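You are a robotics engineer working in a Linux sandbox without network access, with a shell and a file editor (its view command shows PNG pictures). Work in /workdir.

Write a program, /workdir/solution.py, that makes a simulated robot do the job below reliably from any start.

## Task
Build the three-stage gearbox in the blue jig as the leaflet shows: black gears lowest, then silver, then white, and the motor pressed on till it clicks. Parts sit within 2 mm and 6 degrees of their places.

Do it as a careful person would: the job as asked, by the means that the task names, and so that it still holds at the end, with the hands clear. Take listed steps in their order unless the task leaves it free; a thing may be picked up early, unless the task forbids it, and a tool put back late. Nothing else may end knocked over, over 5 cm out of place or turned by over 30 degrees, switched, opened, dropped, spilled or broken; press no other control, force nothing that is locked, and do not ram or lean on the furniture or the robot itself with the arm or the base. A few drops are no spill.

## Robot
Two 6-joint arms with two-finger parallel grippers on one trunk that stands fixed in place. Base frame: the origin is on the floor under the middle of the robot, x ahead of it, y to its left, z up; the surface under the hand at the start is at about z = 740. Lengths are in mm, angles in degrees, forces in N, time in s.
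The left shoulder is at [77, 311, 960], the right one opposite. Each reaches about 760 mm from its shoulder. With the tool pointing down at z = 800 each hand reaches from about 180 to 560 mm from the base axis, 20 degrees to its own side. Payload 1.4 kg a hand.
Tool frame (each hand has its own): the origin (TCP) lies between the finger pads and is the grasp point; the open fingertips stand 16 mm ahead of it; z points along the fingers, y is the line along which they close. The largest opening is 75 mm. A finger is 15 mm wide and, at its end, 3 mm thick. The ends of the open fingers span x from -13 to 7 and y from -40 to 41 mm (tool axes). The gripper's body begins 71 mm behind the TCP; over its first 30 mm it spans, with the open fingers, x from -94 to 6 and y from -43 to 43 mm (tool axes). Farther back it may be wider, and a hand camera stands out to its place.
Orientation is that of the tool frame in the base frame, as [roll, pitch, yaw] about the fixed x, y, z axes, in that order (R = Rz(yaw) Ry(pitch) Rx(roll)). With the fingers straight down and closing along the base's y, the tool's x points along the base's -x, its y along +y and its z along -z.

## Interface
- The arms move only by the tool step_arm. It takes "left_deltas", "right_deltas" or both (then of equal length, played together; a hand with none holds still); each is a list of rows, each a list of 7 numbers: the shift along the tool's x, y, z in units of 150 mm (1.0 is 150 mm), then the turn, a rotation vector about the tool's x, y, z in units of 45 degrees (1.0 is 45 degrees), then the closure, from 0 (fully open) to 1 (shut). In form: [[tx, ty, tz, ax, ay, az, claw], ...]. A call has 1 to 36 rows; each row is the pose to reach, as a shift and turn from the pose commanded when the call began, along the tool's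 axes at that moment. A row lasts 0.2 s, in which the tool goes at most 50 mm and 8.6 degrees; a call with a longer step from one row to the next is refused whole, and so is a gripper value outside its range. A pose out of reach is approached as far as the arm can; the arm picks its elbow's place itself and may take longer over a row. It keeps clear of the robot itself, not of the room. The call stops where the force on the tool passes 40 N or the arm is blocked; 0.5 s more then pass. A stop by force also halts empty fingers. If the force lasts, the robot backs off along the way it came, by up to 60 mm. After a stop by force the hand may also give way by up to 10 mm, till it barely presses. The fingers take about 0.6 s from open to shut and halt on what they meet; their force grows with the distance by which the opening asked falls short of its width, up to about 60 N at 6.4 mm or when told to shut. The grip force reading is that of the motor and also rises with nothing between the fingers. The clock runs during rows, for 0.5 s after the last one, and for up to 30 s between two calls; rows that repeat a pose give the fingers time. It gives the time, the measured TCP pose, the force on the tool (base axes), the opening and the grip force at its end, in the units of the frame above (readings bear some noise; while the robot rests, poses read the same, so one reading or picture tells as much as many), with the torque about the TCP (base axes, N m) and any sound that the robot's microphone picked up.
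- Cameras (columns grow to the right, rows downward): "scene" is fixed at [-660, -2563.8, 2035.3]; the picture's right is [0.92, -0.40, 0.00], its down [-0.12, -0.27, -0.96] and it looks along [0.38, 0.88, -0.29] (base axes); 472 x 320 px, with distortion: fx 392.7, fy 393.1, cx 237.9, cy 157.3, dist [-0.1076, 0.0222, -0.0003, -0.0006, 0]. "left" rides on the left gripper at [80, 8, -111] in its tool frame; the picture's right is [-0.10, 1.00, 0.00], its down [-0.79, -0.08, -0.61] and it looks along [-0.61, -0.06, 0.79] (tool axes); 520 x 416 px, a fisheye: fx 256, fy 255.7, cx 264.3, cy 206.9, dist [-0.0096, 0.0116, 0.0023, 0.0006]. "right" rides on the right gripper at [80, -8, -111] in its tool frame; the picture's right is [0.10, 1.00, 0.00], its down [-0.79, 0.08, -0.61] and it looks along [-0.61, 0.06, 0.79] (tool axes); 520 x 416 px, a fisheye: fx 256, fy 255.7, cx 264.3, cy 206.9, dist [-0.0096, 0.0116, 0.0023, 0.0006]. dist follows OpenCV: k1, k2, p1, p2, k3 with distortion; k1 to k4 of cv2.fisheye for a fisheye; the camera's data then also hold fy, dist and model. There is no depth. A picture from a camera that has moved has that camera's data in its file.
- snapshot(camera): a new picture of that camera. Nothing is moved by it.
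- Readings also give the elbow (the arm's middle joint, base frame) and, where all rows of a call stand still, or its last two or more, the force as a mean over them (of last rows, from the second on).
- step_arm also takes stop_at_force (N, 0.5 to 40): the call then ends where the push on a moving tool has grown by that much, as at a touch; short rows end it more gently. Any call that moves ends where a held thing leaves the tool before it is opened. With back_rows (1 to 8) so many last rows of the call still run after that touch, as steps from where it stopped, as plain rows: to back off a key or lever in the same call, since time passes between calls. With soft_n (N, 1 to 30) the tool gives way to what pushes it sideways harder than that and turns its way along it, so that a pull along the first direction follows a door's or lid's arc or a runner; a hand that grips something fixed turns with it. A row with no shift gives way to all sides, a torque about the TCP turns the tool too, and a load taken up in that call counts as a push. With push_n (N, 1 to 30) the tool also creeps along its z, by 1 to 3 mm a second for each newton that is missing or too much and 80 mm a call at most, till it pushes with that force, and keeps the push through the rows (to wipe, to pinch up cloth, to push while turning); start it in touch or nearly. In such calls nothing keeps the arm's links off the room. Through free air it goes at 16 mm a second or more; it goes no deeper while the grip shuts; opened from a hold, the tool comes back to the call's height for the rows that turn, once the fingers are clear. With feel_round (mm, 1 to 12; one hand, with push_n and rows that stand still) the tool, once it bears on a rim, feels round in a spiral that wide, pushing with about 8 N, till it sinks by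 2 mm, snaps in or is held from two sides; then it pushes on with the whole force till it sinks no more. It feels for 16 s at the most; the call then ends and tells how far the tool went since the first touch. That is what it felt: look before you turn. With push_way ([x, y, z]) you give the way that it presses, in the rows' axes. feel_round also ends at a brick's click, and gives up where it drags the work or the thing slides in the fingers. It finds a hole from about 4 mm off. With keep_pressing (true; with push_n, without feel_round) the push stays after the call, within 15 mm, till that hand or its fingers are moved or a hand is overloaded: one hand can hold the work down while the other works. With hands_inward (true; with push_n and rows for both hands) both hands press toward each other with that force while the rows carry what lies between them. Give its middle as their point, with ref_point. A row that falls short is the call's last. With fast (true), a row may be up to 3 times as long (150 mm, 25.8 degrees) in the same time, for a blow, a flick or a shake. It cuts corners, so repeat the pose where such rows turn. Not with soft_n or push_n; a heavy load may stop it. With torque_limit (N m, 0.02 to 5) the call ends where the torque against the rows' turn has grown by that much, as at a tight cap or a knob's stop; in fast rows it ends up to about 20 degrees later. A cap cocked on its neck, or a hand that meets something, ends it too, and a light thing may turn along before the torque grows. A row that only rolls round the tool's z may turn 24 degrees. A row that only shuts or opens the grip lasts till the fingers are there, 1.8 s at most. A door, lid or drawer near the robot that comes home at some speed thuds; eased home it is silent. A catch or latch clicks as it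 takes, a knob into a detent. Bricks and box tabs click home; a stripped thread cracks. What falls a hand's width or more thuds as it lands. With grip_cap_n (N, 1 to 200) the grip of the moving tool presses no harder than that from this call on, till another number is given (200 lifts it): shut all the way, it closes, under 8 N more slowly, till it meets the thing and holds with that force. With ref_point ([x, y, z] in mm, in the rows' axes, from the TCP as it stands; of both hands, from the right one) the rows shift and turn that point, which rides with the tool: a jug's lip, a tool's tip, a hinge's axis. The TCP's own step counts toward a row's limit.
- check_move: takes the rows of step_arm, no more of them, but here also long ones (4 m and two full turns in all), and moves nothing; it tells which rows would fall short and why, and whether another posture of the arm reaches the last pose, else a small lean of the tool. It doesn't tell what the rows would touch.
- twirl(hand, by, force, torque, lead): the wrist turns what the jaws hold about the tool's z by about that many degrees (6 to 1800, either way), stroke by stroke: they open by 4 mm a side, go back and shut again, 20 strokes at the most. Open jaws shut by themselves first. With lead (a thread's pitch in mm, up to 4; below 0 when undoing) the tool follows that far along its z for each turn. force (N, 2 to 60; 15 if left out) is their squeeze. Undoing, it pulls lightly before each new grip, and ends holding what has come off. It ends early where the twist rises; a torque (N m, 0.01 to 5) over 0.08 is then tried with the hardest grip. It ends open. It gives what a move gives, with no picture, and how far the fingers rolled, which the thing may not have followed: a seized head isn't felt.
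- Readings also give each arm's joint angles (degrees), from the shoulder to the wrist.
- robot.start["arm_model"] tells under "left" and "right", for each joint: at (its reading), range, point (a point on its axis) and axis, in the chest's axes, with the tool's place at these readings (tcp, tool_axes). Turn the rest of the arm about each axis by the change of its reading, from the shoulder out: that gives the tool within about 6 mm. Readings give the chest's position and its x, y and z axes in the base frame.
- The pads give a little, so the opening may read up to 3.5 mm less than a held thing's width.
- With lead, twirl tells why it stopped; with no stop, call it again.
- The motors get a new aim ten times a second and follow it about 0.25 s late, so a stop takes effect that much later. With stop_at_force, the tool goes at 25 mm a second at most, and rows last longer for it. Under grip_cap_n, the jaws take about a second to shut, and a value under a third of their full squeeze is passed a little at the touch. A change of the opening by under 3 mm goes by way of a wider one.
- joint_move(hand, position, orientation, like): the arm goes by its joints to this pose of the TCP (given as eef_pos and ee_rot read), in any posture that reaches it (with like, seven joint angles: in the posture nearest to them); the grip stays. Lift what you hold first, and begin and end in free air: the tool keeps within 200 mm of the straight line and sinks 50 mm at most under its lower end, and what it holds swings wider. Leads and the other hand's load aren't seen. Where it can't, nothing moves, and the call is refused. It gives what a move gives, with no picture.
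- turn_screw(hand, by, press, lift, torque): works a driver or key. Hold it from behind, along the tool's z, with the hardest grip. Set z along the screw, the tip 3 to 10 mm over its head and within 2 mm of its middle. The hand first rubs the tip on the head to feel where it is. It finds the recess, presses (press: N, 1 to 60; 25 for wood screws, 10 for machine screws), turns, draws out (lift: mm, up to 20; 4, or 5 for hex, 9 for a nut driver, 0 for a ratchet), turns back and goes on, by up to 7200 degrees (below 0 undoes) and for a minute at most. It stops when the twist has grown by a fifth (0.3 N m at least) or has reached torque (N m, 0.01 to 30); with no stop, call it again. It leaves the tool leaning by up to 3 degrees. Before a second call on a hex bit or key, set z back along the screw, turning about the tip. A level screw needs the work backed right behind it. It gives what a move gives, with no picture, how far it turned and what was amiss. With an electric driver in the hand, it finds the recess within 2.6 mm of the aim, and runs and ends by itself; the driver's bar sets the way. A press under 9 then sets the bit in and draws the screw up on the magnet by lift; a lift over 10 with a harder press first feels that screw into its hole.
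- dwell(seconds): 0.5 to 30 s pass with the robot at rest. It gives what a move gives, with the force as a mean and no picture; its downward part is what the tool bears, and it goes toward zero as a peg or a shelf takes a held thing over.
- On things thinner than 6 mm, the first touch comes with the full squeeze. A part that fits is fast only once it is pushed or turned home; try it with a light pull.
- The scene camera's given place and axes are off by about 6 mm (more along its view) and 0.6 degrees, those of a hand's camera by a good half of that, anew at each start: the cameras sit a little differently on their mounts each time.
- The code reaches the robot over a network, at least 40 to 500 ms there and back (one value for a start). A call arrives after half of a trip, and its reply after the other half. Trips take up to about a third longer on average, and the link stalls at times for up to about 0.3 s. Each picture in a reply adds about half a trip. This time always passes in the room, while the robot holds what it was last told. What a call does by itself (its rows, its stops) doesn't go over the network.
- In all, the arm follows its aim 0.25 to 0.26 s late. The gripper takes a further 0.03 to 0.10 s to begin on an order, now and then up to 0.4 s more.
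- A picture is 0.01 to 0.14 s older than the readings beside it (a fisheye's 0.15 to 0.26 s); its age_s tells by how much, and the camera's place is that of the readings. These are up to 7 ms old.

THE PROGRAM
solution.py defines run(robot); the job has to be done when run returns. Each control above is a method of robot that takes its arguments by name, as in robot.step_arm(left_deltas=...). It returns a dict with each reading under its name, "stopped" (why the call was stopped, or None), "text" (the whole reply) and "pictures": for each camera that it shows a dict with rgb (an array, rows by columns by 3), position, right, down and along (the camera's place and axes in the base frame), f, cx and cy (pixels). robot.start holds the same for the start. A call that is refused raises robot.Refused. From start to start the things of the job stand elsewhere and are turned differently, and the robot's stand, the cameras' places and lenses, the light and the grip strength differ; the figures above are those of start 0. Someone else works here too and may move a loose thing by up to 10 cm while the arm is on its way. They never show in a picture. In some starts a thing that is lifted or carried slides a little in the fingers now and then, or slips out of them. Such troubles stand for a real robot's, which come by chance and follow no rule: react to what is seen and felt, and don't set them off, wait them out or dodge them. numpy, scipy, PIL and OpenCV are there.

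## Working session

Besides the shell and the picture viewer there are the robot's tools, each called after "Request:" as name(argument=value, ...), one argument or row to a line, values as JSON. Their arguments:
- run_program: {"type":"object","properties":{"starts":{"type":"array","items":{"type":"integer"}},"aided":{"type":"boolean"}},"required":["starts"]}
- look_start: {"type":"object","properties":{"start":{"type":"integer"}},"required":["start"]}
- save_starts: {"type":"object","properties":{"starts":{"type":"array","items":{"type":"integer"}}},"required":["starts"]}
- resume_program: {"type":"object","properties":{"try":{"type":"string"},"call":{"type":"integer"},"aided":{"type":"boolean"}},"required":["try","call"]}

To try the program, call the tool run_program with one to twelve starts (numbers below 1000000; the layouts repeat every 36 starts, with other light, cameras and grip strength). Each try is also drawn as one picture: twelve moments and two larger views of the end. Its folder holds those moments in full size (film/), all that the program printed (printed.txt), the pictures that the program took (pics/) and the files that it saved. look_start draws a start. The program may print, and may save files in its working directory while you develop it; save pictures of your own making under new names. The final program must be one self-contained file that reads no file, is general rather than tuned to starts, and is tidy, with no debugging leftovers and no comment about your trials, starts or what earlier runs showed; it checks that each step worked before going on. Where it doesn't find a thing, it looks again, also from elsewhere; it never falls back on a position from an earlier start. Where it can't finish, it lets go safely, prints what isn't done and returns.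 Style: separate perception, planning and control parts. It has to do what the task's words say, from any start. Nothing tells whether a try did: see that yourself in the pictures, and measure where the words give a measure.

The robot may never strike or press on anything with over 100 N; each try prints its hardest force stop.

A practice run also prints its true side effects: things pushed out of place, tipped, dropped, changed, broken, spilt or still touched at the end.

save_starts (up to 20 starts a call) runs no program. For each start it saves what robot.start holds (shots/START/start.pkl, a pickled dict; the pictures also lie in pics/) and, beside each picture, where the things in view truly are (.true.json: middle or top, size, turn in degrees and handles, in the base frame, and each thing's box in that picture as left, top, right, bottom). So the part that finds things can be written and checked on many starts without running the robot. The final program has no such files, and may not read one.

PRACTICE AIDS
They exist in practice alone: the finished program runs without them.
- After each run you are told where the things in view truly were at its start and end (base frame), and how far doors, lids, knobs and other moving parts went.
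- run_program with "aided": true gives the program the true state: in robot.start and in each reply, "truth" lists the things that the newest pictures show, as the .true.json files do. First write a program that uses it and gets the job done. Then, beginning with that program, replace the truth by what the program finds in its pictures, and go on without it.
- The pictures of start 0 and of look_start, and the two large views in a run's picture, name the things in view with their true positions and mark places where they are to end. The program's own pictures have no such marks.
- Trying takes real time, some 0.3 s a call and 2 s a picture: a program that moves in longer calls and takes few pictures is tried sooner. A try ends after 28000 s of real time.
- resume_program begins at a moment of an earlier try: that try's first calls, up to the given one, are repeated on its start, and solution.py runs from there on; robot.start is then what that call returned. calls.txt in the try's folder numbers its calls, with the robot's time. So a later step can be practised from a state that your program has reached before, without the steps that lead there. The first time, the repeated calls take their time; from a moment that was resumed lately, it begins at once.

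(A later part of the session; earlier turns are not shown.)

View /workdir/view/a.png

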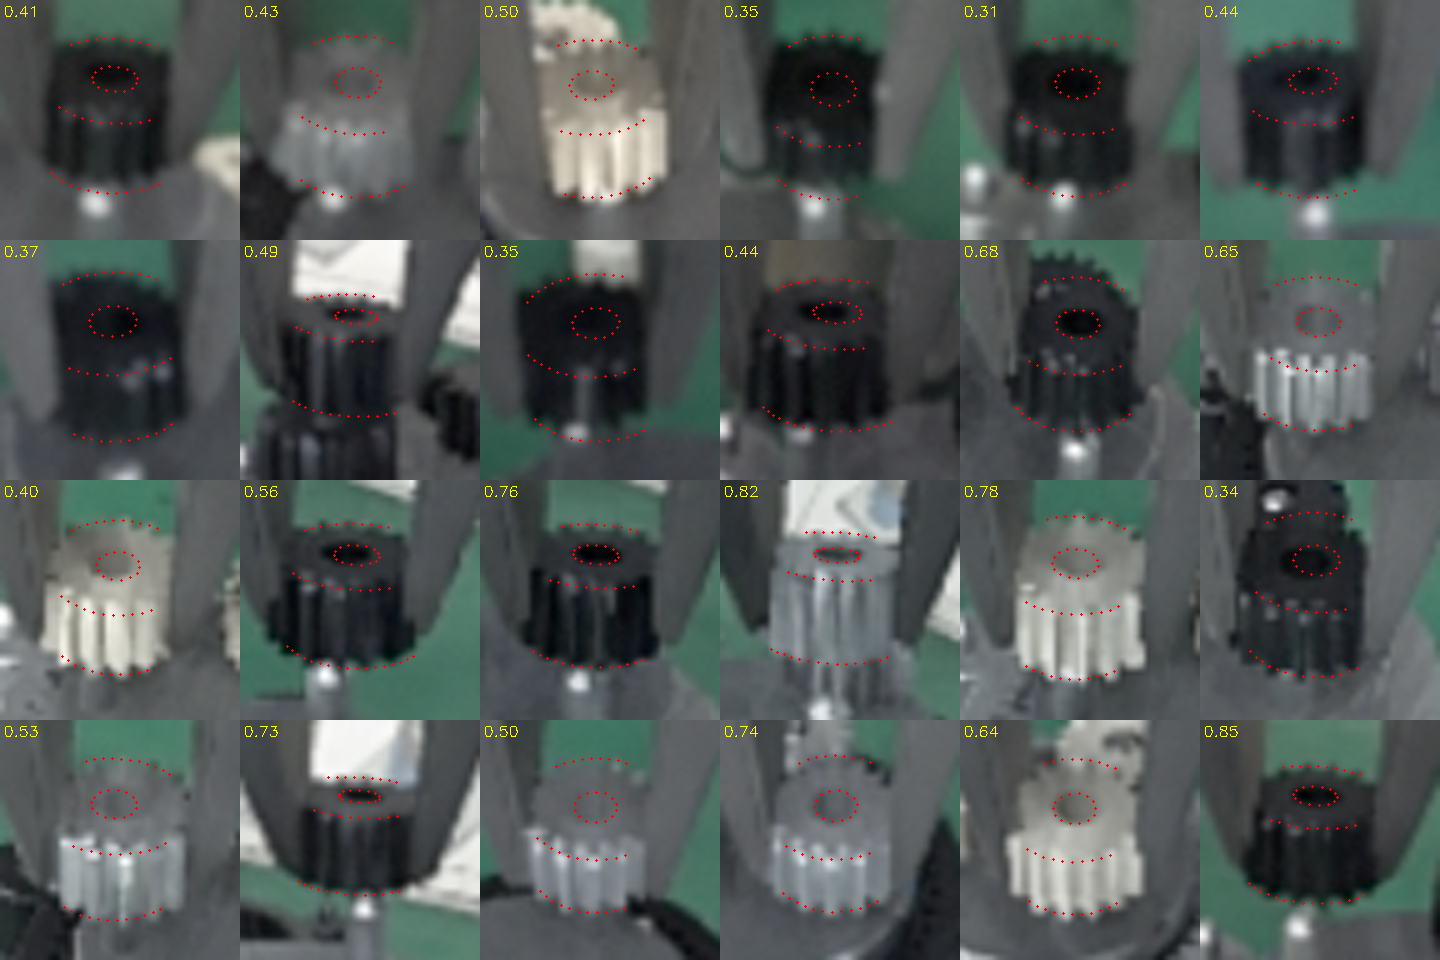

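```bash
cd /workdir; wc -l src/*.py; cat src/50_job.py
```

```text
   100 src/00_head.py
   144 src/10_solids.py
   149 src/11_things.py
    73 src/12_chain.py
    62 src/20_picture.py
   135 src/21_belief.py
   125 src/22_edges.py
   138 src/23_colours.py
   174 src/24_bench.py
   205 src/25_search.py
    65 src/30_space.py
   203 src/31_planner.py
   254 src/40_arm.py
   523 src/50_job.py
  2350 total


# ================================================================ the job

@dataclass(eq=False)
class Seat:
    """Where a part belongs: at its home in the jig's frame, resting on the part in another seat.

    Coming down, the part meets a pin, a bore or a dowel at each of the entry heights. It is let
    go at the release height, and may then lie beside its home by the play, a twist.
    """
    name: str
    kind: Kind
    base: 'Seat'
    home: np.ndarray
    entries: tuple = ()
    release: float = 1.0
    play: tuple = (.3, .3, .2, .15, .15, .5)
    colour: str = None
    part: Thing = None

    @property
    def offset(self):
        return inverse(self.base.home) @ self.home

    @property
    def pose(self):
        return self.base.part.pose @ self.offset

    def suits(self, part):
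        """Whether a part may be one for this seat. A gear's colour is sure only from close by."""
        darkest, lightest = PLANET_SHADES.get(self.colour, (-np.inf, np.inf))
        doubt = 0 if part.inspected else 0.3
        return part.kind is self.kind and darkest - doubt <= part.shade <= lightest + doubt


def leaflet():
    """The jig and then the seats, in the order of the leaflet's steps. One pin of each disc points away from the robot."""
    pins = turn('z', -90)
    jig = Seat('jig', JIG, None, np.eye(4))
    housing = Seat('cover', COVER, jig, shift(z=22), (14, DOWEL_LENGTH))
    disc = Seat('spindle', SPINDLE, housing, pins @ shift(z=13), (46,), 3, (.3, .3, .2, .1, .1, 3))
    seats = [jig, housing, Seat('bearing', BEARING, housing, shift(z=51), (5,), 2), disc]
    for colour, ring, planet_height, ring_height in zip(PLANET_SHADES, RINGS, (64, 79, 94), (56, 74, 89)):
        if colour != 'black':
            disc = Seat(f'carrier for the {colour} stage', CARRIER, jig, pins @ shift(z=planet_height - 14.5), (9,), 4, (1, 1, .2, .2, .2, 3))
            seats.append(disc)
        for number, angle in enumerate(PIN_ANGLES, 1):
            home = pins @ turn('z', angle) @ shift(PIN_CIRCLE, 0, planet_height)
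            seats.append(Seat(f'{colour} planet {number}', PLANET, disc, home, (PIN_LENGTH,), 2, (.4, .4, .3, .3, .3, 1), colour))
        housing = Seat(ring.name, ring, housing, shift(z=ring_height), (planet_height + 9.5 - ring_height, DOWEL_LENGTH))
        seats.append(housing)
    return seats + [Seat('motor', MOTOR, housing, shift(z=95), (7,), 0)]


class Scout:
    """Takes the arms' cameras round the bench."""
    SURVEY = [(0, 310, 0), (-36, 330, 0), (-38, 500, 15), (-10, 500, 15), (20, 500, 15), (36, 310, 0)]
    JIG_VIEWS = [(240, 0, 10, 10), (220, 55, 15, 15), (200, 30, 30, 20), (220, -30, 30, 10), (230, -55, 10, 25), (250, 0, 0, 35)]

    def __init__(self, bench, arms, planner):
        self.bench, self.arms, self.planner = bench, arms, planner
        self.rounds = 0

    def park(self, arm):
        goal = arm.chain.solve(hand_pose(arm.chain, 65 * arm.side, 330, 980, 0))
        if abs(arm.q - goal).max() > 5:
            arm.move(*self.planner.route(arm, goal))

    def go(self, arm, q):
        """Takes an arm to a posture, with the other arm out of the way."""
        self.park(self.arms[arm is self.arms[0]])
        arm.move(*self.planner.route(arm, q), rest=2)

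    def pictures(self, arm, postures):
        """A picture from each of the postures that the arm can get to."""
        for q in postures:
            if q is None:
                continue
            try:
                self.go(arm, q)
            except Setback as setback:
                print(f'A view is left out: {setback}.')
            else:
                yield arm.picture()

    def survey(self):
        """Pictures of the whole bench, each time from other places."""
        swing, roll = wrap(12 * self.rounds, 36), 25 * (self.rounds % 2)
        self.rounds += 1
        return [picture for arm in self.arms for picture in self.pictures(arm, [
            arm.chain.solve(hand_pose(arm.chain, (azimuth + swing) * arm.side, radius, TABLE + 190, pitch, roll))
            for azimuth, radius, pitch in self.SURVEY])]

    def calibrate(self, arm, jig, earlier):
        """Learns an arm's errors, and the jig's place, from views of the jig all round."""
        pictures, seen = [picture for picture in earlier if picture.sensor is arm.sensor], 0
        for picture in self.pictures(arm, (self.planner.view(arm, jig.middle() + (0, 0, 10), *view) for view in self.JIG_VIEWS)):
            seen += self.bench.observe(picture, jig)
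            pictures.append(picture)
        if seen >= 3:
            self.bench.see_fingers(pictures)
        return seen >= 3

    def find_jig(self, pictures):
        """Picks the jig from the pictures one by one, as the cameras do not agree yet."""
        options = []
        for picture in pictures:
            for guess in Finder(self.bench, [picture]).find([JIG]):
                options.append((guess.density * guess.gain, guess.thing.pose))
                self.bench.forget(guess.thing)
        if not options:
            return None
        pose = max(options, key=lambda option: option[0])[1]
        yaw = 90 + wrap(heading(pose[:3, 0]) - 90, 180)
        return self.bench.add(Thing(JIG, shift(*pose[:2, 3], TABLE) @ turn('z', yaw)), [15, 15, .1, .03, .03, 7])

    def explore(self):
        """Finds the jig, calibrates both arms on it, and finds everything else."""
        for _ in range(3):
            pictures = self.survey()
            jig = self.find_jig(pictures)
            if jig and all(self.calibrate(arm, jig, pictures) for arm in self.arms[::-1]):
                self.bench.table = Table()
                finder = Finder(self.bench, pictures)
                finder.find_fixtures(jig)
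                finder.find_parts()
                return jig
            if jig:
                self.bench.forget(jig)
        raise Setback('the jig is not to be found')

    def look_round(self, point, kind):
        """Looks round a point from up to three sides, till no part of a kind is lacking."""
        arm = min(self.arms, key=lambda arm: length(point - arm.chain.base) - 60 * (length(point - arm.tool()[:3, 3]) < 200))
        point = np.r_[point[:2], TABLE]
        for picture in self.pictures(arm, (self.planner.view(arm, point, 290, roll, 5, 5) for roll in (0, 60, -60))):
            Finder(self.bench, [picture]).find_parts()
            if not self.bench.lacks(kind):
                return

    def look_everywhere(self, kind):
        """Finds all loose parts anew. If one of a kind is still lacking, mirages get another chance."""
        pictures = self.survey()
        for part in self.bench.loose_parts():
            self.bench.forget(part)
        finder = Finder(self.bench, pictures)
        finder.find_parts()
        if self.bench.lacks(kind):
            self.bench.mirages.clear()
            finder.find_parts()


class Fitter:
    """Takes parts from the bench and fits them, one at a time."""
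    TRIES, HOVER, SINK = 10, 4.0, 5.0
    PROBES = [(0, 0), (0, 0), (-1.6, 0), (1.6, 0), (0, 1.6), (0, -1.6)]
    HAND_WEIGHTS = (1, 1, .1, .25, .25, .15)

    def __init__(self, bench, planner, scout, seats):
        self.bench, self.planner, self.scout, self.seats = bench, planner, scout, seats
        self.arm, self.part = scout.arms[0], None

    @property
    def holding(self):
        return bool(self.part and self.part.holder)

    @property
    def stack(self):
        return [seat.part for seat in self.seats if seat.part]

    def on_stack(self, part):
        return length((part.middle() - self.stack[0].middle())[:2]) < 32

    def fit(self, seat):
        """Fits a part to its seat, trying again after each setback."""
        setbacks = 0
        for tries in range(self.TRIES):
            try:
                if setbacks:
                    self.recover(seat, regrip=setbacks > 1)
                if not self.holding and not (self.part and self.part.fitted):
                    setbacks = 0
                    self.fetch(seat, wary=tries % 3 == 2)
                inserting = self.holding
                if inserting:
                    self.insert(seat)
                if self.has_gone_home(felt=inserting):
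                    seat.part, self.part = self.part, None
                    return
                print(f'The {seat.name} has not gone home.')
                setbacks = 0
            except Setback as setback:
                print(f'The {seat.name} is tried again: {setback}.')
                setbacks += 1
        raise Setback(f'the {seat.name} could not be fitted')

    def recover(self, seat, regrip):
        """Backs the working hand off. A part that it does not hold is looked for anew: at its
        seat if it was last over the stack, otherwise round where it was."""
        arm, part = self.arm, self.part
        if not part:
            return
        arm.grip(arm.asked_opening)
        if self.holding and arm.opening < part.kind.width - 4:
            self.let_go(Planner.RELEASE_GAP)
        if arm.tool()[2, 3] < TABLE + 190:
            arm.rise(35)
        if self.holding:
            if regrip:
                self.set_down(self.planner.spare_pose(arm, part))
        elif self.on_stack(part):
            self.bench.put(part, seat.base.part, seat.offset, seat.play)
        else:
            self.lose_part()

    def lose_part(self):
        """Forgets where the part was, and looks round that place for it."""
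        part, self.part = self.part, None
        self.bench.forget(part)
        self.scout.look_round(part.middle(), part.kind)

    # ------------------------------------------------------------ fetching a part

    def choose(self, seat):
        """The loose part for a seat; if none is known, it is looked for. The darkest gears go first."""
        if not any(map(seat.suits, self.bench.loose_parts())):
            self.part = None
            self.scout.look_everywhere(seat.kind)
        parts = list(filter(seat.suits, self.bench.loose_parts()))
        if not parts:
            raise Setback('it is not to be found')
        return min(parts, key=lambda part: part.shade * bool(seat.colour) - 0.25 * (part is self.part) - 9 * self.on_stack(part))

    def fetch(self, seat, wary):
        """Ends with the part for a seat in a hand, gripped in a way that suits the seat."""
        relays, seen = 0, None
        for _ in range(14):
            part = self.part = self.choose(seat)
            plan = self.planner.plan(part, shift(z=seat.release) @ seat.pose, relays, wary)
            arm = self.arm = plan.arm
            above = shift(z=max(42, part.kind.shape.height - part.kind.grip_height + 22)) @ part.pose @ plan.grasp
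            way = difference(above, arm.tool())
            arm.asked_opening = min(part.kind.width + Planner.PICK_GAP, Gripper.WIDEST)
            if part is not seen or length(way[:3]) > 12 or length(way[3:]) > 12:
                self.scout.go(arm, arm.aim(above))
            if part is not seen or length(way[:3]) > 60:
                seen = self.inspect()
            elif plan.stroke is not None:
                self.rake(plan)
                wary = False
            else:
                self.pick(plan.grasp)
                if plan.relay is None:
                    return
                self.set_down(plan.relay)
                relays, seen = relays + 1, None
        raise Setback('it could not be taken')

    def inspect(self):
        """Finds the part anew from close by, and returns it. If it has gone, it is looked for nearby."""
        part, picture = self.part, self.arm.picture()
        if self.on_stack(part):
            self.bench.loosen(part, Bench.LOOSE)
            self.bench.observe(picture, part)
            return part
        self.bench.forget(part)
        self.part = Finder(self.bench, [picture]).find_near(part.kind, part.middle())
        if self.part:
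            self.part.inspected = True
        else:
            self.bench.mirages.append(part)
            self.scout.look_round(part.middle(), part.kind)
        return self.part

    def rake(self, plan):
        """Draws the part along with shut fingers, and looks where it has got to."""
        arm, part = self.arm, self.part
        start = part.pose @ plan.grasp
        arm.grip(0)
        arm.poise(start, arm.fingertips(), 10, self.HAND_WEIGHTS, 1.5, 4)
        arm.dip(arm.fingertips(), (arm.tool() - start)[2, 3] + 8)
        arm.glide(shift(*plan.stroke - (0, 0, 8)) @ start, 0.1, free=False)
        arm.rise(50)
        arm.grip(Gripper.WIDEST)
        part.place = shift(*plan.stroke / 2) @ part.place
        self.lose_part()

    def pick(self, grasp):
        """Grips the part and lifts it. Flat parts leave little room, so the floor is felt for first."""
        arm, part, kind = self.arm, self.part, self.part.kind
        arm.poise(part.pose @ grasp, arm.fingertips(), 10, self.HAND_WEIGHTS, 2.5, 1)
        if not self.bench.observe(arm.picture(), part):
            raise Setback('it is not under the hand')
        if kind in SMALL_PARTS and not self.on_stack(part):
            self.feel_floor(grasp)
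        for tries in itertools.count():
            error = arm.error(part.pose @ grasp, arm.fingertips())
            if abs(error[2]) < kind.grip_slack and length(error[:2]) < 3.5:
                break
            if tries > 6:
                raise Setback('the fingers do not get down beside it')
            arm.poise(part.pose @ grasp, arm.fingertips(), 8, self.HAND_WEIGHTS, 0.9, 4)
            arm.dip(arm.fingertips(), -arm.error(part.pose @ grasp, arm.fingertips())[2], free=True)
        arm.grip(kind.width - 6.5)
        if not -3.5 < arm.opening - kind.width < 2:
            arm.grip(kind.width + Planner.PICK_GAP)
            raise Setback('the fingers did not close on it')
        self.bench.take(part, arm.sensor)
        arm.drive.load(kind.mass)
        arm.rise(55 if kind is SPINDLE else 30)

    def feel_floor(self, grasp):
        """Lowers the open fingers beside the part till they rest on the floor."""
        arm, part = self.arm, self.part
        arm.poise(shift(z=-part.kind.grip_height) @ part.pose @ grasp, arm.fingertips(), 11, self.HAND_WEIGHTS, 0.9, 4)
        arm.dip(arm.fingertips(), arm.fingertips()[2] - part.pose[2, 3] + 3)
        for depth in (7, 7, 10, 14, 18):
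            before = arm.fingertips()[2]
            arm.dip(arm.fingertips(), depth)
            if before - 1.5 < arm.fingertips()[2] < part.pose[2, 3] + 4:
                self.bench.touch_floor(part, arm.sensor)
                return
        raise Setback('the fingers do not get down to the floor')

    def check_grip(self, picture):
        """Finds the held part in a picture; it may have slid in the fingers, or out of them."""
        if self.arm.opening < self.part.kind.width - 4:
            raise Setback('it has slipped out of the fingers')
        self.bench.follow_grip(picture, self.part)

    def let_go(self, gap):
        """Opens the fingers by a gap."""
        part = self.part
        part.place, part.holder = part.pose, None
        self.arm.drive.load(0)
        self.arm.grip(part.kind.width + gap)

    def set_down(self, pose):
        """Lays the held part on the mat."""
        arm, part = self.arm, self.part
        self.scout.go(arm, arm.aim(shift(z=25) @ pose @ inverse(part.place)))
        self.check_grip(arm.picture())
        arm.poise(pose @ inverse(part.place), part.pose[:3, 3], self.HOVER + 1, (.2, .2, .15, .8, .8, .1), 0.9, 4)
        arm.dip(part.pose[:3, 3], (part.pose - pose)[2, 3] + self.SINK)
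        self.let_go(Planner.PICK_GAP)
        part.place = shift(*(part.pose - pose)[:2, 3]) @ pose
        self.bench.belief.reset(part, np.diag(Bench.UPRIGHT ** 2))
        arm.rise(part.kind.shape.height - part.kind.grip_height + 20)

    # ------------------------------------------------------------ fitting it

    def look_at_stack(self):
        """Takes a picture and learns from the jig, the top housing part and the top disc in it.
        While a disc is being filled, its gears show how it is turned."""
        picture, stack = self.arm.picture(), self.stack
        housing = [thing for thing in stack[1:] if thing.kind.period == 180]
        discs = [thing for thing in stack if thing.kind.period == 120]
        gears = stack[stack.index(discs[-1]) + 1:] if self.part.kind is PLANET else []
        for thing in stack[:1] + housing[-1:] + gears + discs[-1:]:
            self.bench.observe(picture, thing)
        return picture

    def insert(self, seat):
        """Takes the held part to its seat and lets it go there. A motor that has clicked on stays on."""
        arm, part = self.arm, self.part
        alike = turn('z', np.arange(0, 360, part.kind.period or 10))
        raised = shift(z=seat.release + 3) @ seat.pose
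        part.place = part.place @ inverse(self.planner.best_pose(arm, part, raised @ alike, True)) @ raised
        top = max(apply(thing.pose, thing.kind.shape.rims)[:, 2].max() for thing in self.stack)
        self.scout.go(arm, arm.aim(self.tool_over(seat, top - seat.pose[2, 3] + 12)))
        self.check_grip(self.look_at_stack())
        arm.clicked = False
        try:
            for entry in seat.entries:
                self.enter(seat, entry)
            if part.kind is MOTOR:
                self.click_on()
            else:
                self.lower(seat)
        except Setback:
            if not arm.clicked:
                raise
        self.unsettle(seat.base, 5)
        self.bench.put(part, seat.base.part, seat.offset, seat.play)
        self.let_go(Planner.RELEASE_GAP)
        arm.rise(part.kind.shape.height - part.kind.grip_height + 22)

    def unsettle(self, seat, yaw):
        """Allows for a disc's having been pushed about within its play and turned, with its gears."""
        if seat.kind.period == 120:
            self.bench.loosen(seat.part, (0.7 * seat.play[0], 0.7 * seat.play[1], 0, 0, 0, yaw))
            for rider in self.seats:
                if rider.base is seat and rider.part:
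                    self.bench.put(rider.part, seat.part, rider.offset, rider.play)

    def tool_over(self, seat, height, aside=(0, 0)):
        """The tool's pose that holds the part at a height over its seat."""
        return shift(*aside, height) @ seat.pose @ inverse(self.part.place)

    def height(self, seat):
        return self.part.pose[2, 3] - seat.pose[2, 3]

    def tip(self):
        """The middle of the held part's face that meets the stack."""
        return apply(self.part.pose, (0, 0, {COVER: 25, MOTOR: 5}.get(self.part.kind, 0)))

    def weights(self):
        """How much each of the six errors of the held part's pose matters."""
        tilt = 0.15 + self.part.kind.shape.radius / 150
        return 1, 1, .15, tilt, tilt, {0: .02, 120: .3, 180: .6}[self.part.kind.period]

    def hover(self, seat, entry, aside):
        """Brings the held part onto the shoulder's arc through an entry."""
        if entry == seat.entries[0]:
            self.arm.poise(self.tool_over(seat, entry, aside), self.tip(), self.HOVER, self.weights(), 0.8, 3)
            self.check_grip(self.look_at_stack())
        self.arm.poise(self.tool_over(seat, entry, aside), self.tip(), self.HOVER, self.weights(), 0.45, 6)

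    def enter(self, seat, entry):
        """Lowers the held part past an entry. If it stays on top, it is tried a little aside.
        A part that only binds on the dowels drops home when it is let go."""
        arm, dowels = self.arm, entry == DOWEL_LENGTH
        outward = turn('z', heading(self.tip() - arm.chain.base))[:2, :2]
        inside = entry - min(2.5, entry / 3)
        for tries, probe in enumerate(self.PROBES[:2] if dowels else self.PROBES):
            if tries:
                self.unsettle(seat.base, 2)
                arm.rise(7, 0.1)
            self.hover(seat, entry, outward @ probe)
            arm.dip(self.tip(), self.height(seat) - entry + self.SINK)
            if self.height(seat) > inside:
                arm.press(self.tip(), 5)
            if self.height(seat) < inside or arm.clicked:
                return
            self.bench.touch(self.part, seat.base.part, seat.pose[2, 3] + entry - 0.4)
        if not dowels:
            raise Setback('it does not go in')

    def lower(self, seat):
        """Takes the part on down to its release height. What has play is drawn to the middle of it."""
        if self.height(seat) > seat.release + 10:
            self.arm.glide(self.tool_over(seat, seat.release), 0.06, free=False)
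        self.sink(seat)
        if seat.kind in (SPINDLE, CARRIER, PLANET):
            goal = shift(z=seat.release + 1) @ self.stack[0].pose @ seat.home @ inverse(self.part.place)
            self.arm.settle(goal, self.tip(), np.diag(self.weights()), 0.8, 3)
            self.sink(seat)

    def sink(self, seat):
        for _ in range(2):
            if self.height(seat) > seat.release + 2.5:
                self.arm.dip(self.tip(), self.height(seat) - seat.release + 1)

    def click_on(self):
        """Presses the motor on, harder each time, till it has clicked."""
        for force in (6, 12, 20):
            self.arm.press(self.tip(), force)
            if self.arm.clicked:
                return
        raise Setback('it does not click')

    def has_gone_home(self, felt):
        """Looks whether the part sits in its seat; in doubt, from other sides too. The motor has
        to have clicked. A part that shows from no side counts only if it was felt to go in."""
        arm, part = self.arm, self.part
        if part.kind is MOTOR and arm.clicked:
            return True
        fits, offsets, allowed = [], [], {180: 1.8, 120: 3.0, 0: 3.6}[part.kind.period]
        for roll in (0, 50, -50):
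            if roll or not felt:
                view = self.planner.view(arm, part.middle(), 190, roll, 5, 20)
                if view is None:
                    continue
                self.scout.go(arm, view)
            picture = self.look_at_stack()
            if part.kind is PLANET:
                self.bench.observe(picture, part)
            fit, offset = self.bench.misplacement(picture, part)
            if fit.support > Fit.LEAST_SUPPORT:
                fits.append(fit)
                offsets.append(offset)
                if part.kind is not MOTOR and (felt or len(fits) > 1) and np.median(offsets) < allowed * (1 if roll else 0.8):
                    return True
        if fits:
            part.place, part.fitted = max(fits, key=lambda fit: fit.support).pose, False
            self.bench.belief.reset(part, np.diag(Bench.LOOSE ** 2))
        elif not felt:
            self.lose_part()
        return felt and not fits

    def build(self):
        """Fills the seats that are still empty, in their order."""
        if not self.stack:
            self.seats[0].part = self.scout.explore()
        for seat in self.seats:
            if not seat.part:
                self.fit(seat)

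    def withdraw(self):
        """Sets down what a hand may still hold, and takes both hands clear."""
        for _ in range(3):
            try:
                if self.holding:
                    self.recover(next(seat for seat in self.seats if not seat.part), regrip=True)
                for arm in self.scout.arms:
                    self.scout.park(arm)
                return
            except Setback as setback:
                print(f'The hands are not clear yet: {setback}.')


def run(robot):
    bench, seats = Bench(), leaflet()
    arms = [Arm(robot, name, bench.belief) for name in ('right', 'left')]
    planner = Planner(bench, arms)
    fitter = Fitter(bench, planner, Scout(bench, arms, planner), seats)
    try:
        fitter.build()
        print('The gearbox is built.')
    except Setback as setback:
        print(f'Not finished: {setback}. Still to fit:', ', '.join(seat.name for seat in seats[1:] if not seat.part))
    fitter.withdraw()
```

```bash
cd /workdir; cat src/00_head.py src/10_solids.py src/11_things.py
```

```text
"""Builds the three-stage planetary gearbox in its jig.

The file has five parts:
  models      the shapes of the things and the kinematics of the arms,
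  perception  finds things in the hand cameras' pictures and calibrates the arms on them,
  planning    chooses grasps, views and paths that are in reach and clear of everything,
  control     drives the soft arms against their joint friction,
  the job     takes the leaflet's steps in turn and checks each one.

Lengths are in mm and angles in degrees. A pose is a 4x4 matrix; a twist is a shift and a
rotation vector, six numbers. Joint angles are those of class Chain.
"""
import copy
import functools
import itertools
from dataclasses import dataclass, replace

import cv2
import numpy as np

TABLE = 740.0
RAD = np.pi / 180


class Setback(Exception):
    """A step did not go as planned and has to be tried again."""


def shift(x=0.0, y=0.0, z=0.0):
    """Pose(s) that only translate."""
    offset = np.stack(np.broadcast_arrays(x, y, z), -1)
    pose = np.zeros(offset.shape[:-1] + (4, 4)) + np.eye(4)
    pose[..., :3, 3] = offset
    return pose


def turn(axis, degrees):
    """Pose(s) that only rotate, about 'x', 'y' or 'z'."""
    angle = np.asarray(degrees, float) * RAD
    i, j = {'x': (1, 2), 'y': (2, 0), 'z': (0, 1)}[axis]
    pose = np.zeros(angle.shape + (4, 4)) + np.eye(4)
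    pose[..., i, i] = pose[..., j, j] = np.cos(angle)
    pose[..., j, i] = np.sin(angle)
    pose[..., i, j] = -np.sin(angle)
    return pose


def inverse(pose):
    return np.linalg.inv(pose)


def apply(pose, points):
    """Points moved by a pose."""
    return np.asarray(points, float) @ pose[:3, :3].T + pose[:3, 3]


def nudged(pose, twist):
    """The pose shifted by a twist and turned by it about its own origin."""
    out = pose.copy()
    out[:3, :3] = cv2.Rodrigues(np.asarray(twist[3:], float) * RAD)[0] @ pose[:3, :3]
    out[:3, 3] += twist[:3]
    return out


def difference(pose, origin):
    """The twist that nudges origin into pose."""
    rotation = pose[:3, :3] @ origin[:3, :3].T
    skew = (rotation - rotation.T)[[2, 0, 1], [1, 2, 0]] / 2
    cosine = (np.trace(rotation) - 1) / 2
    vector = skew if cosine > 0.9999 else cv2.Rodrigues(rotation)[0].ravel()
    return np.r_[pose[:3, 3] - origin[:3, 3], vector / RAD]


def carried(lever):
    """The matrix that restates a twist about a point that lies at lever from its origin."""
    matrix = np.eye(6)
    matrix[:3, 3:] = np.cross(np.eye(3), lever).T * RAD
    return matrix


def turned(pose):
    """The matrix that restates a twist given in a pose's axes in the axes around it."""
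    return np.kron(np.eye(2), pose[:3, :3])


def wrap(degrees, period=360.0):
    return (degrees + period / 2) % period - period / 2


def length(vectors):
    return np.sqrt(np.einsum('...i,...i', vectors, vectors))


def heading(vector):
    return np.arctan2(vector[..., 1], vector[..., 0]) / RAD


def tilt_of(pose):
    """How far the z axis leans from the vertical."""
    return np.arccos(np.clip(pose[..., 2, 2], -1, 1)) / RAD


# ================================================================ models

def clip_rays(planes, eye, rays):
    """Where rays from the eye enter and leave the convex body normal . point <= offset."""
    along = planes[:, :3] @ rays.T
    along[abs(along) < 1e-9] = 1e-9
    at = (planes[:, 3] - planes[:, :3] @ eye)[:, None] / along
    return np.where(along < 0, at, 0).max(0), np.where(along > 0, at, np.inf).min(0)


def box_planes(low, high):
    return np.c_[np.vstack([-np.eye(3), np.eye(3)]), np.r_[-np.asarray(low), high]]


@dataclass
class Tube:
    """An upright hollow cylinder. Its faint edges, named as in outline(), are not looked for.
    A crease is that stretch of an upper rim where both faces are seen."""
    material: str
    inner: float
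    outer: float
    bottom: float
    top: float
    x: float = 0.0
    y: float = 0.0
    faint: tuple = ()

    def cast(self, eye, rays, shrink=0.0):
        """How far along each ray it is met; infinite for a miss."""
        origin = eye[:2] - (self.x, self.y)
        a, b = rays[:, 0] ** 2 + rays[:, 1] ** 2 + 1e-12, rays[:, :2] @ origin

        def crossings(radius):
            root = np.sqrt(np.maximum(b * b - a * (origin @ origin - radius ** 2), 0))
            return (-b - root) / a, (-b + root) / a

        rise = np.where(abs(rays[:, 2]) < 1e-9, 1e-9, rays[:, 2])
        low, high = (self.bottom + shrink - eye[2]) / rise, (self.top - shrink - eye[2]) / rise
        enter, leave = crossings(self.outer - shrink)
        enter = np.maximum(np.maximum(enter, np.minimum(low, high)), 0)
        leave = np.minimum(leave, np.maximum(low, high))
        if self.inner:
            first, last = crossings(self.inner + shrink)
            enter = np.where((enter > first) & (enter < last), last, enter)
        return np.where(enter < leave, enter, np.inf)

    def distance(self, points):
        radius = np.hypot(points[..., 0] - self.x, points[..., 1] - self.y)
        side = np.maximum(radius - self.outer, self.inner - radius if self.inner else -np.inf)
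        end = np.maximum(points[..., 2] - self.top, self.bottom - points[..., 2])
        return np.hypot(np.maximum(side, 0), np.maximum(end, 0)) + np.minimum(np.maximum(side, end), 0)

    def rims(self):
        """Points round both of its ends."""
        circle = turn('z', np.linspace(0, 360, 4 + int(self.outer), endpoint=False))[:, :3, 0] * self.outer
        return np.vstack([circle + (self.x, self.y, z) for z in (self.bottom, self.top)])

    def outline(self, eye, step):
        """Points on the rims and flanks, their tangents, and the points moved off the end faces."""
        for name, radius, z, beyond in (('top', self.outer, self.top, .3), ('foot', self.outer, self.bottom, -.3),
                                        ('mouth', self.inner, self.top, .3), ('floor', self.inner, self.bottom, -.3)):
            if radius and name not in self.faint:
                angle = np.linspace(0, 2 * np.pi, max(8, int(2 * np.pi * radius / step)), endpoint=False)
                facing = (eye[0] - self.x) * np.cos(angle) + (eye[1] - self.y) * np.sin(angle) > radius
                if 'crease' in self.faint and z == self.top:
                    angle = angle[facing == (name == 'mouth')]
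                c, s = np.cos(angle), np.sin(angle)
                points = np.c_[self.x + radius * c, self.y + radius * s, np.full(len(c), z)]
                yield points, np.c_[-s, c, 0 * c], points + (0, 0, -beyond)
        away = np.hypot(eye[0] - self.x, eye[1] - self.y)
        z = np.arange(self.bottom + step / 2, self.top - step / 4, step)
        if away > self.outer and 'flank' not in self.faint:
            for side in (-1, 1):
                angle = np.arctan2(eye[1] - self.y, eye[0] - self.x) + side * np.arccos(self.outer / away)
                points = np.c_[0 * z + self.x + self.outer * np.cos(angle), 0 * z + self.y + self.outer * np.sin(angle), z]
                yield points, np.c_[0 * z, 0 * z, 0 * z + 1], points


@dataclass
class Box:
    """An upright block, with the methods of Tube."""
    material: str
    half_x: float
    half_y: float
    bottom: float
    top: float
    x: float = 0.0
    y: float = 0.0
    faint: tuple = ()

    def corners(self):
        return (np.array([self.x - self.half_x, self.y - self.half_y, self.bottom]),
                np.array([self.x + self.half_x, self.y + self.half_y, self.top]))

    def cast(self, eye, rays, shrink=0.0):
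        low, high = self.corners()
        enter, leave = clip_rays(box_planes(low + shrink, high - shrink), eye, rays)
        return np.where(enter < leave, enter, np.inf)

    def distance(self, points):
        low, high = self.corners()
        out = np.maximum(low - points, points - high)
        return length(np.maximum(out, 0)) + np.minimum(out.max(-1), 0)

    def rims(self):
        low, high = self.corners()
        return np.array(list(itertools.product(*np.linspace(low[:2], high[:2], 5).T, (self.bottom, self.top))))

    def outline(self, eye, step):
        low, high = self.corners()
        for name, z, beyond in (('top', self.top, .3), ('foot', self.bottom, -.3)):
            for axis, side in itertools.product((0, 1), (low, high)):
                if name not in self.faint:
                    along = np.arange(low[axis] + 4, high[axis] - 4, 1.5 * step)
                    points = np.tile([*side[:2], z], (len(along), 1))
                    points[:, axis] = along
                    yield points, np.tile(np.eye(3)[axis], (len(along), 1)), points + (0, 0, -beyond)


class Solid:
    """A rigid shape made of tubes and boxes, standing on z = 0."""

    def __init__(self, *pieces):
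        self.pieces = pieces
        self.rims = np.vstack([p.rims() for p in pieces])
        self.height, self.radius = self.rims[:, 2].max(), length(self.rims[:, :2]).max()
        self.middle = np.array([0, 0, self.height / 2])
        self.extent = np.hypot(self.radius, self.height / 2)

    def cast(self, eye, rays, shrink=0.0):
        """How far along each ray the shape is met, and on which piece."""
        hits = np.array([p.cast(eye, rays, shrink) for p in self.pieces])
        return hits.min(0), hits.argmin(0)

    def distance(self, points):
        return np.min([p.distance(points) for p in self.pieces], 0)

    def outline(self, eye, step):
        """Points and tangents of the edges that are seen from the eye."""
        points, tangents, probes = map(np.vstack, zip(*(e for p in self.pieces for e in p.outline(eye, step))))
        seen = (self.distance(probes) > -0.1) & (self.cast(eye, points - eye, 0.12)[0] > 1)
        return points[seen], tangents[seen]


EAR, PIN_CIRCLE, PIN_LENGTH, DOWEL_LENGTH = 34.0, 16.0, 9.5, 5.5
PIN_ANGLES = (0.0, 120.0, 240.0)
ALL_FAINT = ('top', 'foot', 'mouth', 'floor', 'flank')


def ears(material, bottom, top, dowel='steel', faint=()):
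    """The two ears of a housing part, along x, with their dowels."""
    pieces = [Tube(material, 0, 6.1, bottom, top, x, faint=faint) for x in (-EAR, EAR)]
    return pieces + [Tube(dowel, 0, 2, top, top + DOWEL_LENGTH, x, faint=ALL_FAINT) for x in (-EAR, EAR) if dowel]


def pinned_disc(top):
    """The disc of the spindle or a carrier, with its three pins."""
    pins = [Tube('steel', 0, 1.8, top, top + PIN_LENGTH - 1, *turn('z', a)[:2, 0] * PIN_CIRCLE, faint=('foot',))
            for a in PIN_ANGLES]
    return [Tube('steel', 0, 21.4, top - 4.5, top, faint=('foot', 'flank')), *pins]


@dataclass(eq=False)
class Kind:
    """A sort of thing.

    Its shape repeats every period degrees about its axis (0: it is round). It is gripped where
    it is width wide, with the fingertips down to grip_height, give or take grip_slack. Besides
    upright, it can rest at the given tilts.
    """
    name: str
    shape: Solid
    period: float
    count: int = 1
    width: float = 0.0
    grip_height: float = 0.0
    grip_slack: float = 0.0
    mass: float = 0.0
    tilts: tuple = ()

    def yaws(self, step):
        return np.arange(0, self.period or 1, step)


def ring(colour, inner, outer, height, dowel, mass):
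    shape = Solid(Tube(colour, inner, outer, 0, height, faint=('crease',)), *ears(colour, 0, height, dowel, ('crease',)))
    return Kind(f'{colour} ring', shape, 180, 1, 58, 4.5, 3, mass)


JIG = Kind('jig', Solid(Tube('blue', 21.25, 28.7, 9.1, 47.7, faint=('floor',)), *ears('blue', 9.1, 47.7),
                        Box('grey', 62.3, 48.5, 0, 9.1, faint=('foot',))), 180)
KIT_PLATE = Kind('kit plate', Solid(
    Box('cream', 137.5, 101.2, 0, 6, faint=('foot',)),
    Tube('white', 5.4, 11, 6, 35.6, -87, 48.6, ('foot', 'floor', 'flank')),
    Tube('white', 8.9, 17.3, 6, 14, 61, -50.8, ('foot', 'floor', 'flank')),
    Tube('white', 16, 20, 6, 11, -61, -51.5, ALL_FAINT),
    *[Tube('white', 8, 12, 6, 9, x, 48, ALL_FAINT) for x in (0, 87)],
    *[Tube('steel', 0, 5, 6, 7.5, x, y, ALL_FAINT) for x in (-131.5, 131.5) for y in (-95.3, 95.3)]), 360)
TRAY = Kind('tray', Solid(Box('blue', 100, 80, 0, 4, faint=ALL_FAINT),
                          *[Box('blue', 1.5, 80, 4, 12, x, 0, ('foot',)) for x in (-98.5, 98.5)],
                          *[Box('blue', 100, 1.5, 4, 12, 0, y, ('foot',)) for y in (-78.5, 78.5)]), 180)
LEAFLET = Kind('leaflet', Solid(*[Box('paper', 96 - 9 * k, 212, 0, 34 * k + 34, 9 * k, 0, ALL_FAINT) for k in range(8)]), 360)

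STAND = Kind('robot stand', Solid(Box('dark', 168, 450, 0, 862)), 360)

COVER = Kind('cover', Solid(Tube('silver', 13, 28.8, 26.2, 33.5, faint=('crease', 'mouth', 'floor')),
                            Tube('silver', 13, 18, 16, 26.2, faint=ALL_FAINT),
                            Tube('silver', 6, 14.8, 0, 25.5, faint=('top', 'mouth', 'floor')),
                            *ears('silver', 26.2, 33.5, faint=('crease',))), 180, 1, 58, 26, 2.2, 0.08, (15, 62))
BEARING = Kind('bearing', Solid(Tube('silver', 10.15, 12.6, 6.6, 7.4, faint=('foot', 'mouth', 'floor', 'flank')),
                                Tube('red', 6.9, 10.15, 6.6, 7.4, faint=('foot', 'floor', 'flank')),
                                Tube('silver', 4.95, 6.9, 6.6, 7.4, faint=('top', 'foot', 'floor', 'flank')),
                                Tube('mirror', 4.95, 12.6, 0, 6.6, faint=ALL_FAINT)), 0, 1, 26, 3.6, 1.2, 0.02)
SPINDLE = Kind('spindle', Solid(*pinned_disc(50.5), Tube('mirror', 0, 4.9, 0, 46, faint=('top', 'foot'))),
               120, 1, 43, 41, 2.3, 0.09, (70,))
CARRIER = Kind('carrier', Solid(*pinned_disc(14.2), Tube('mirror', 0, 7.8, 0, 9.7, faint=ALL_FAINT)),
               120, 2, 43, 6.3, 1.7, 0.075, (31,))
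MOTOR = Kind('motor', Solid(Tube('dark', 0, 28.9, 10, 15, faint=('foot', 'flank')),
                            Tube('olive', 0, 18.4, 15, 53, faint=('top', 'foot')),
                            Tube('steel', 0, 18.2, 53, 63, faint=('top', 'foot')),
                            Tube('dark', 0, 18.2, 63, 72.6, faint=('foot',)),
                            Tube('steel', 0, 6, 72.6, 75.7, faint=('foot', 'flank')),
                            Tube('mirror', 0, 7.8, 0, 10, faint=ALL_FAINT),
                            *ears('dark', 10, 15, None, ('foot', 'flank'))), 180, 1, 38, 28, 4, 0.23, (25, 100))
PLANET = Kind('planet', Solid(Tube('gear', 2.5, 8.4, 0, 9.4, faint=('crease', 'floor'))), 0, 9, 15, 1.5, 2.5, 0.01)
RINGS = [ring('black', 23.1, 28.7, 17.3, 'steel', 0.14), ring('silver', 23.35, 29, 14.8, 'steel', 0.12),
         ring('white', 23.25, 28.9, 15.3, 'white', 0.02)]
LARGE_PARTS, SMALL_PARTS = [COVER, SPINDLE, CARRIER, MOTOR, *RINGS], [BEARING, PLANET]
PARTS = LARGE_PARTS + SMALL_PARTS


@dataclass(eq=False)
class Thing:
    """Something on the bench or in a hand. Its place is in the base frame, or in the tool
    frame of the arm whose Sensor is its holder. Its shade is its log brightness."""
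    kind: Kind
    place: np.ndarray
    holder: object = None
    shade: float = 0.0
    inspected: bool = False
    fitted: bool = False

    @property
    def pose(self):
        return self.holder.present_tool() @ self.place if self.holder else self.place

    def middle(self):
        return apply(self.pose, self.kind.shape.middle)

    def correct(self, twist):
        self.place = nudged(self.place, twist)

    def terms(self, point):
        """Its twist about a point with the errors that the Belief holds, as (member, Jacobian) pairs."""
        own, holder = carried(point - self.pose[:3, 3]), self.holder
        if not holder:
            return [(self, own)]
        return [(self, own @ turned(holder.present_tool())), (holder, holder.tool_jacobian(holder.q, holder.play, point))]


class Gripper:
    """The shape of a hand in its tool frame."""
    TIP, WIDEST = 16.0, 75.0
    CORNER = np.array([5.5, 0, TIP])

    @classmethod
    def lowest(cls, tool):
        """The lowest point between the fingertips."""
        return min(apply(tool, [cls.CORNER, (-2.5, 0, cls.TIP)]), key=lambda point: point[2])

    @classmethod
    def hides(cls, eye, rays, opening, margin=1.5):
        """How far along each ray from the hand's own camera the hand is met; infinite for a miss."""
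        bodies = [box_planes((-97, -85, -200), (7, 85, -68))]
        for side in (-1, 1):
            bodies.append(np.array([[1, 0, 0, 7], [0, 0, 1, cls.TIP], [-.64, 0, .77, 14.2], [0, 0, -1, 70],
                                    [0, -side, 0, -opening / 2], [0, .93 * side, .37, .93 * (opening / 2 + 2) + 5.9]]))
        hits = [clip_rays(planes + (0, 0, 0, margin), eye, rays) for planes in bodies]
        return np.min([np.where(enter < leave, enter, np.inf) for enter, leave in hits], 0)


class Fingertips:
    """The outline of the ends of the wide open fingers, as their own camera sees them."""
    radius, middle = Gripper.WIDEST / 2, Gripper.CORNER

    def outline(self, eye, step):
        lines = [((0, 3.3, -2), (0, .18, -1), 11), ((-11, 0, -.8), (-.36, 0, -.4), 11), ((0, 1, 0), (0, .2, 0), 6)]
        points = np.vstack([np.add(start, np.outer(np.arange(count), way)) for start, way, count in lines])
        points += Gripper.CORNER + (0, self.radius, 0)
        tangents = np.vstack([np.tile(way, (count, 1)) for _, way, count in lines])
        return np.vstack([points, points * (1, -1, 1)]), np.vstack([tangents, tangents * (1, -1, 1)])
```

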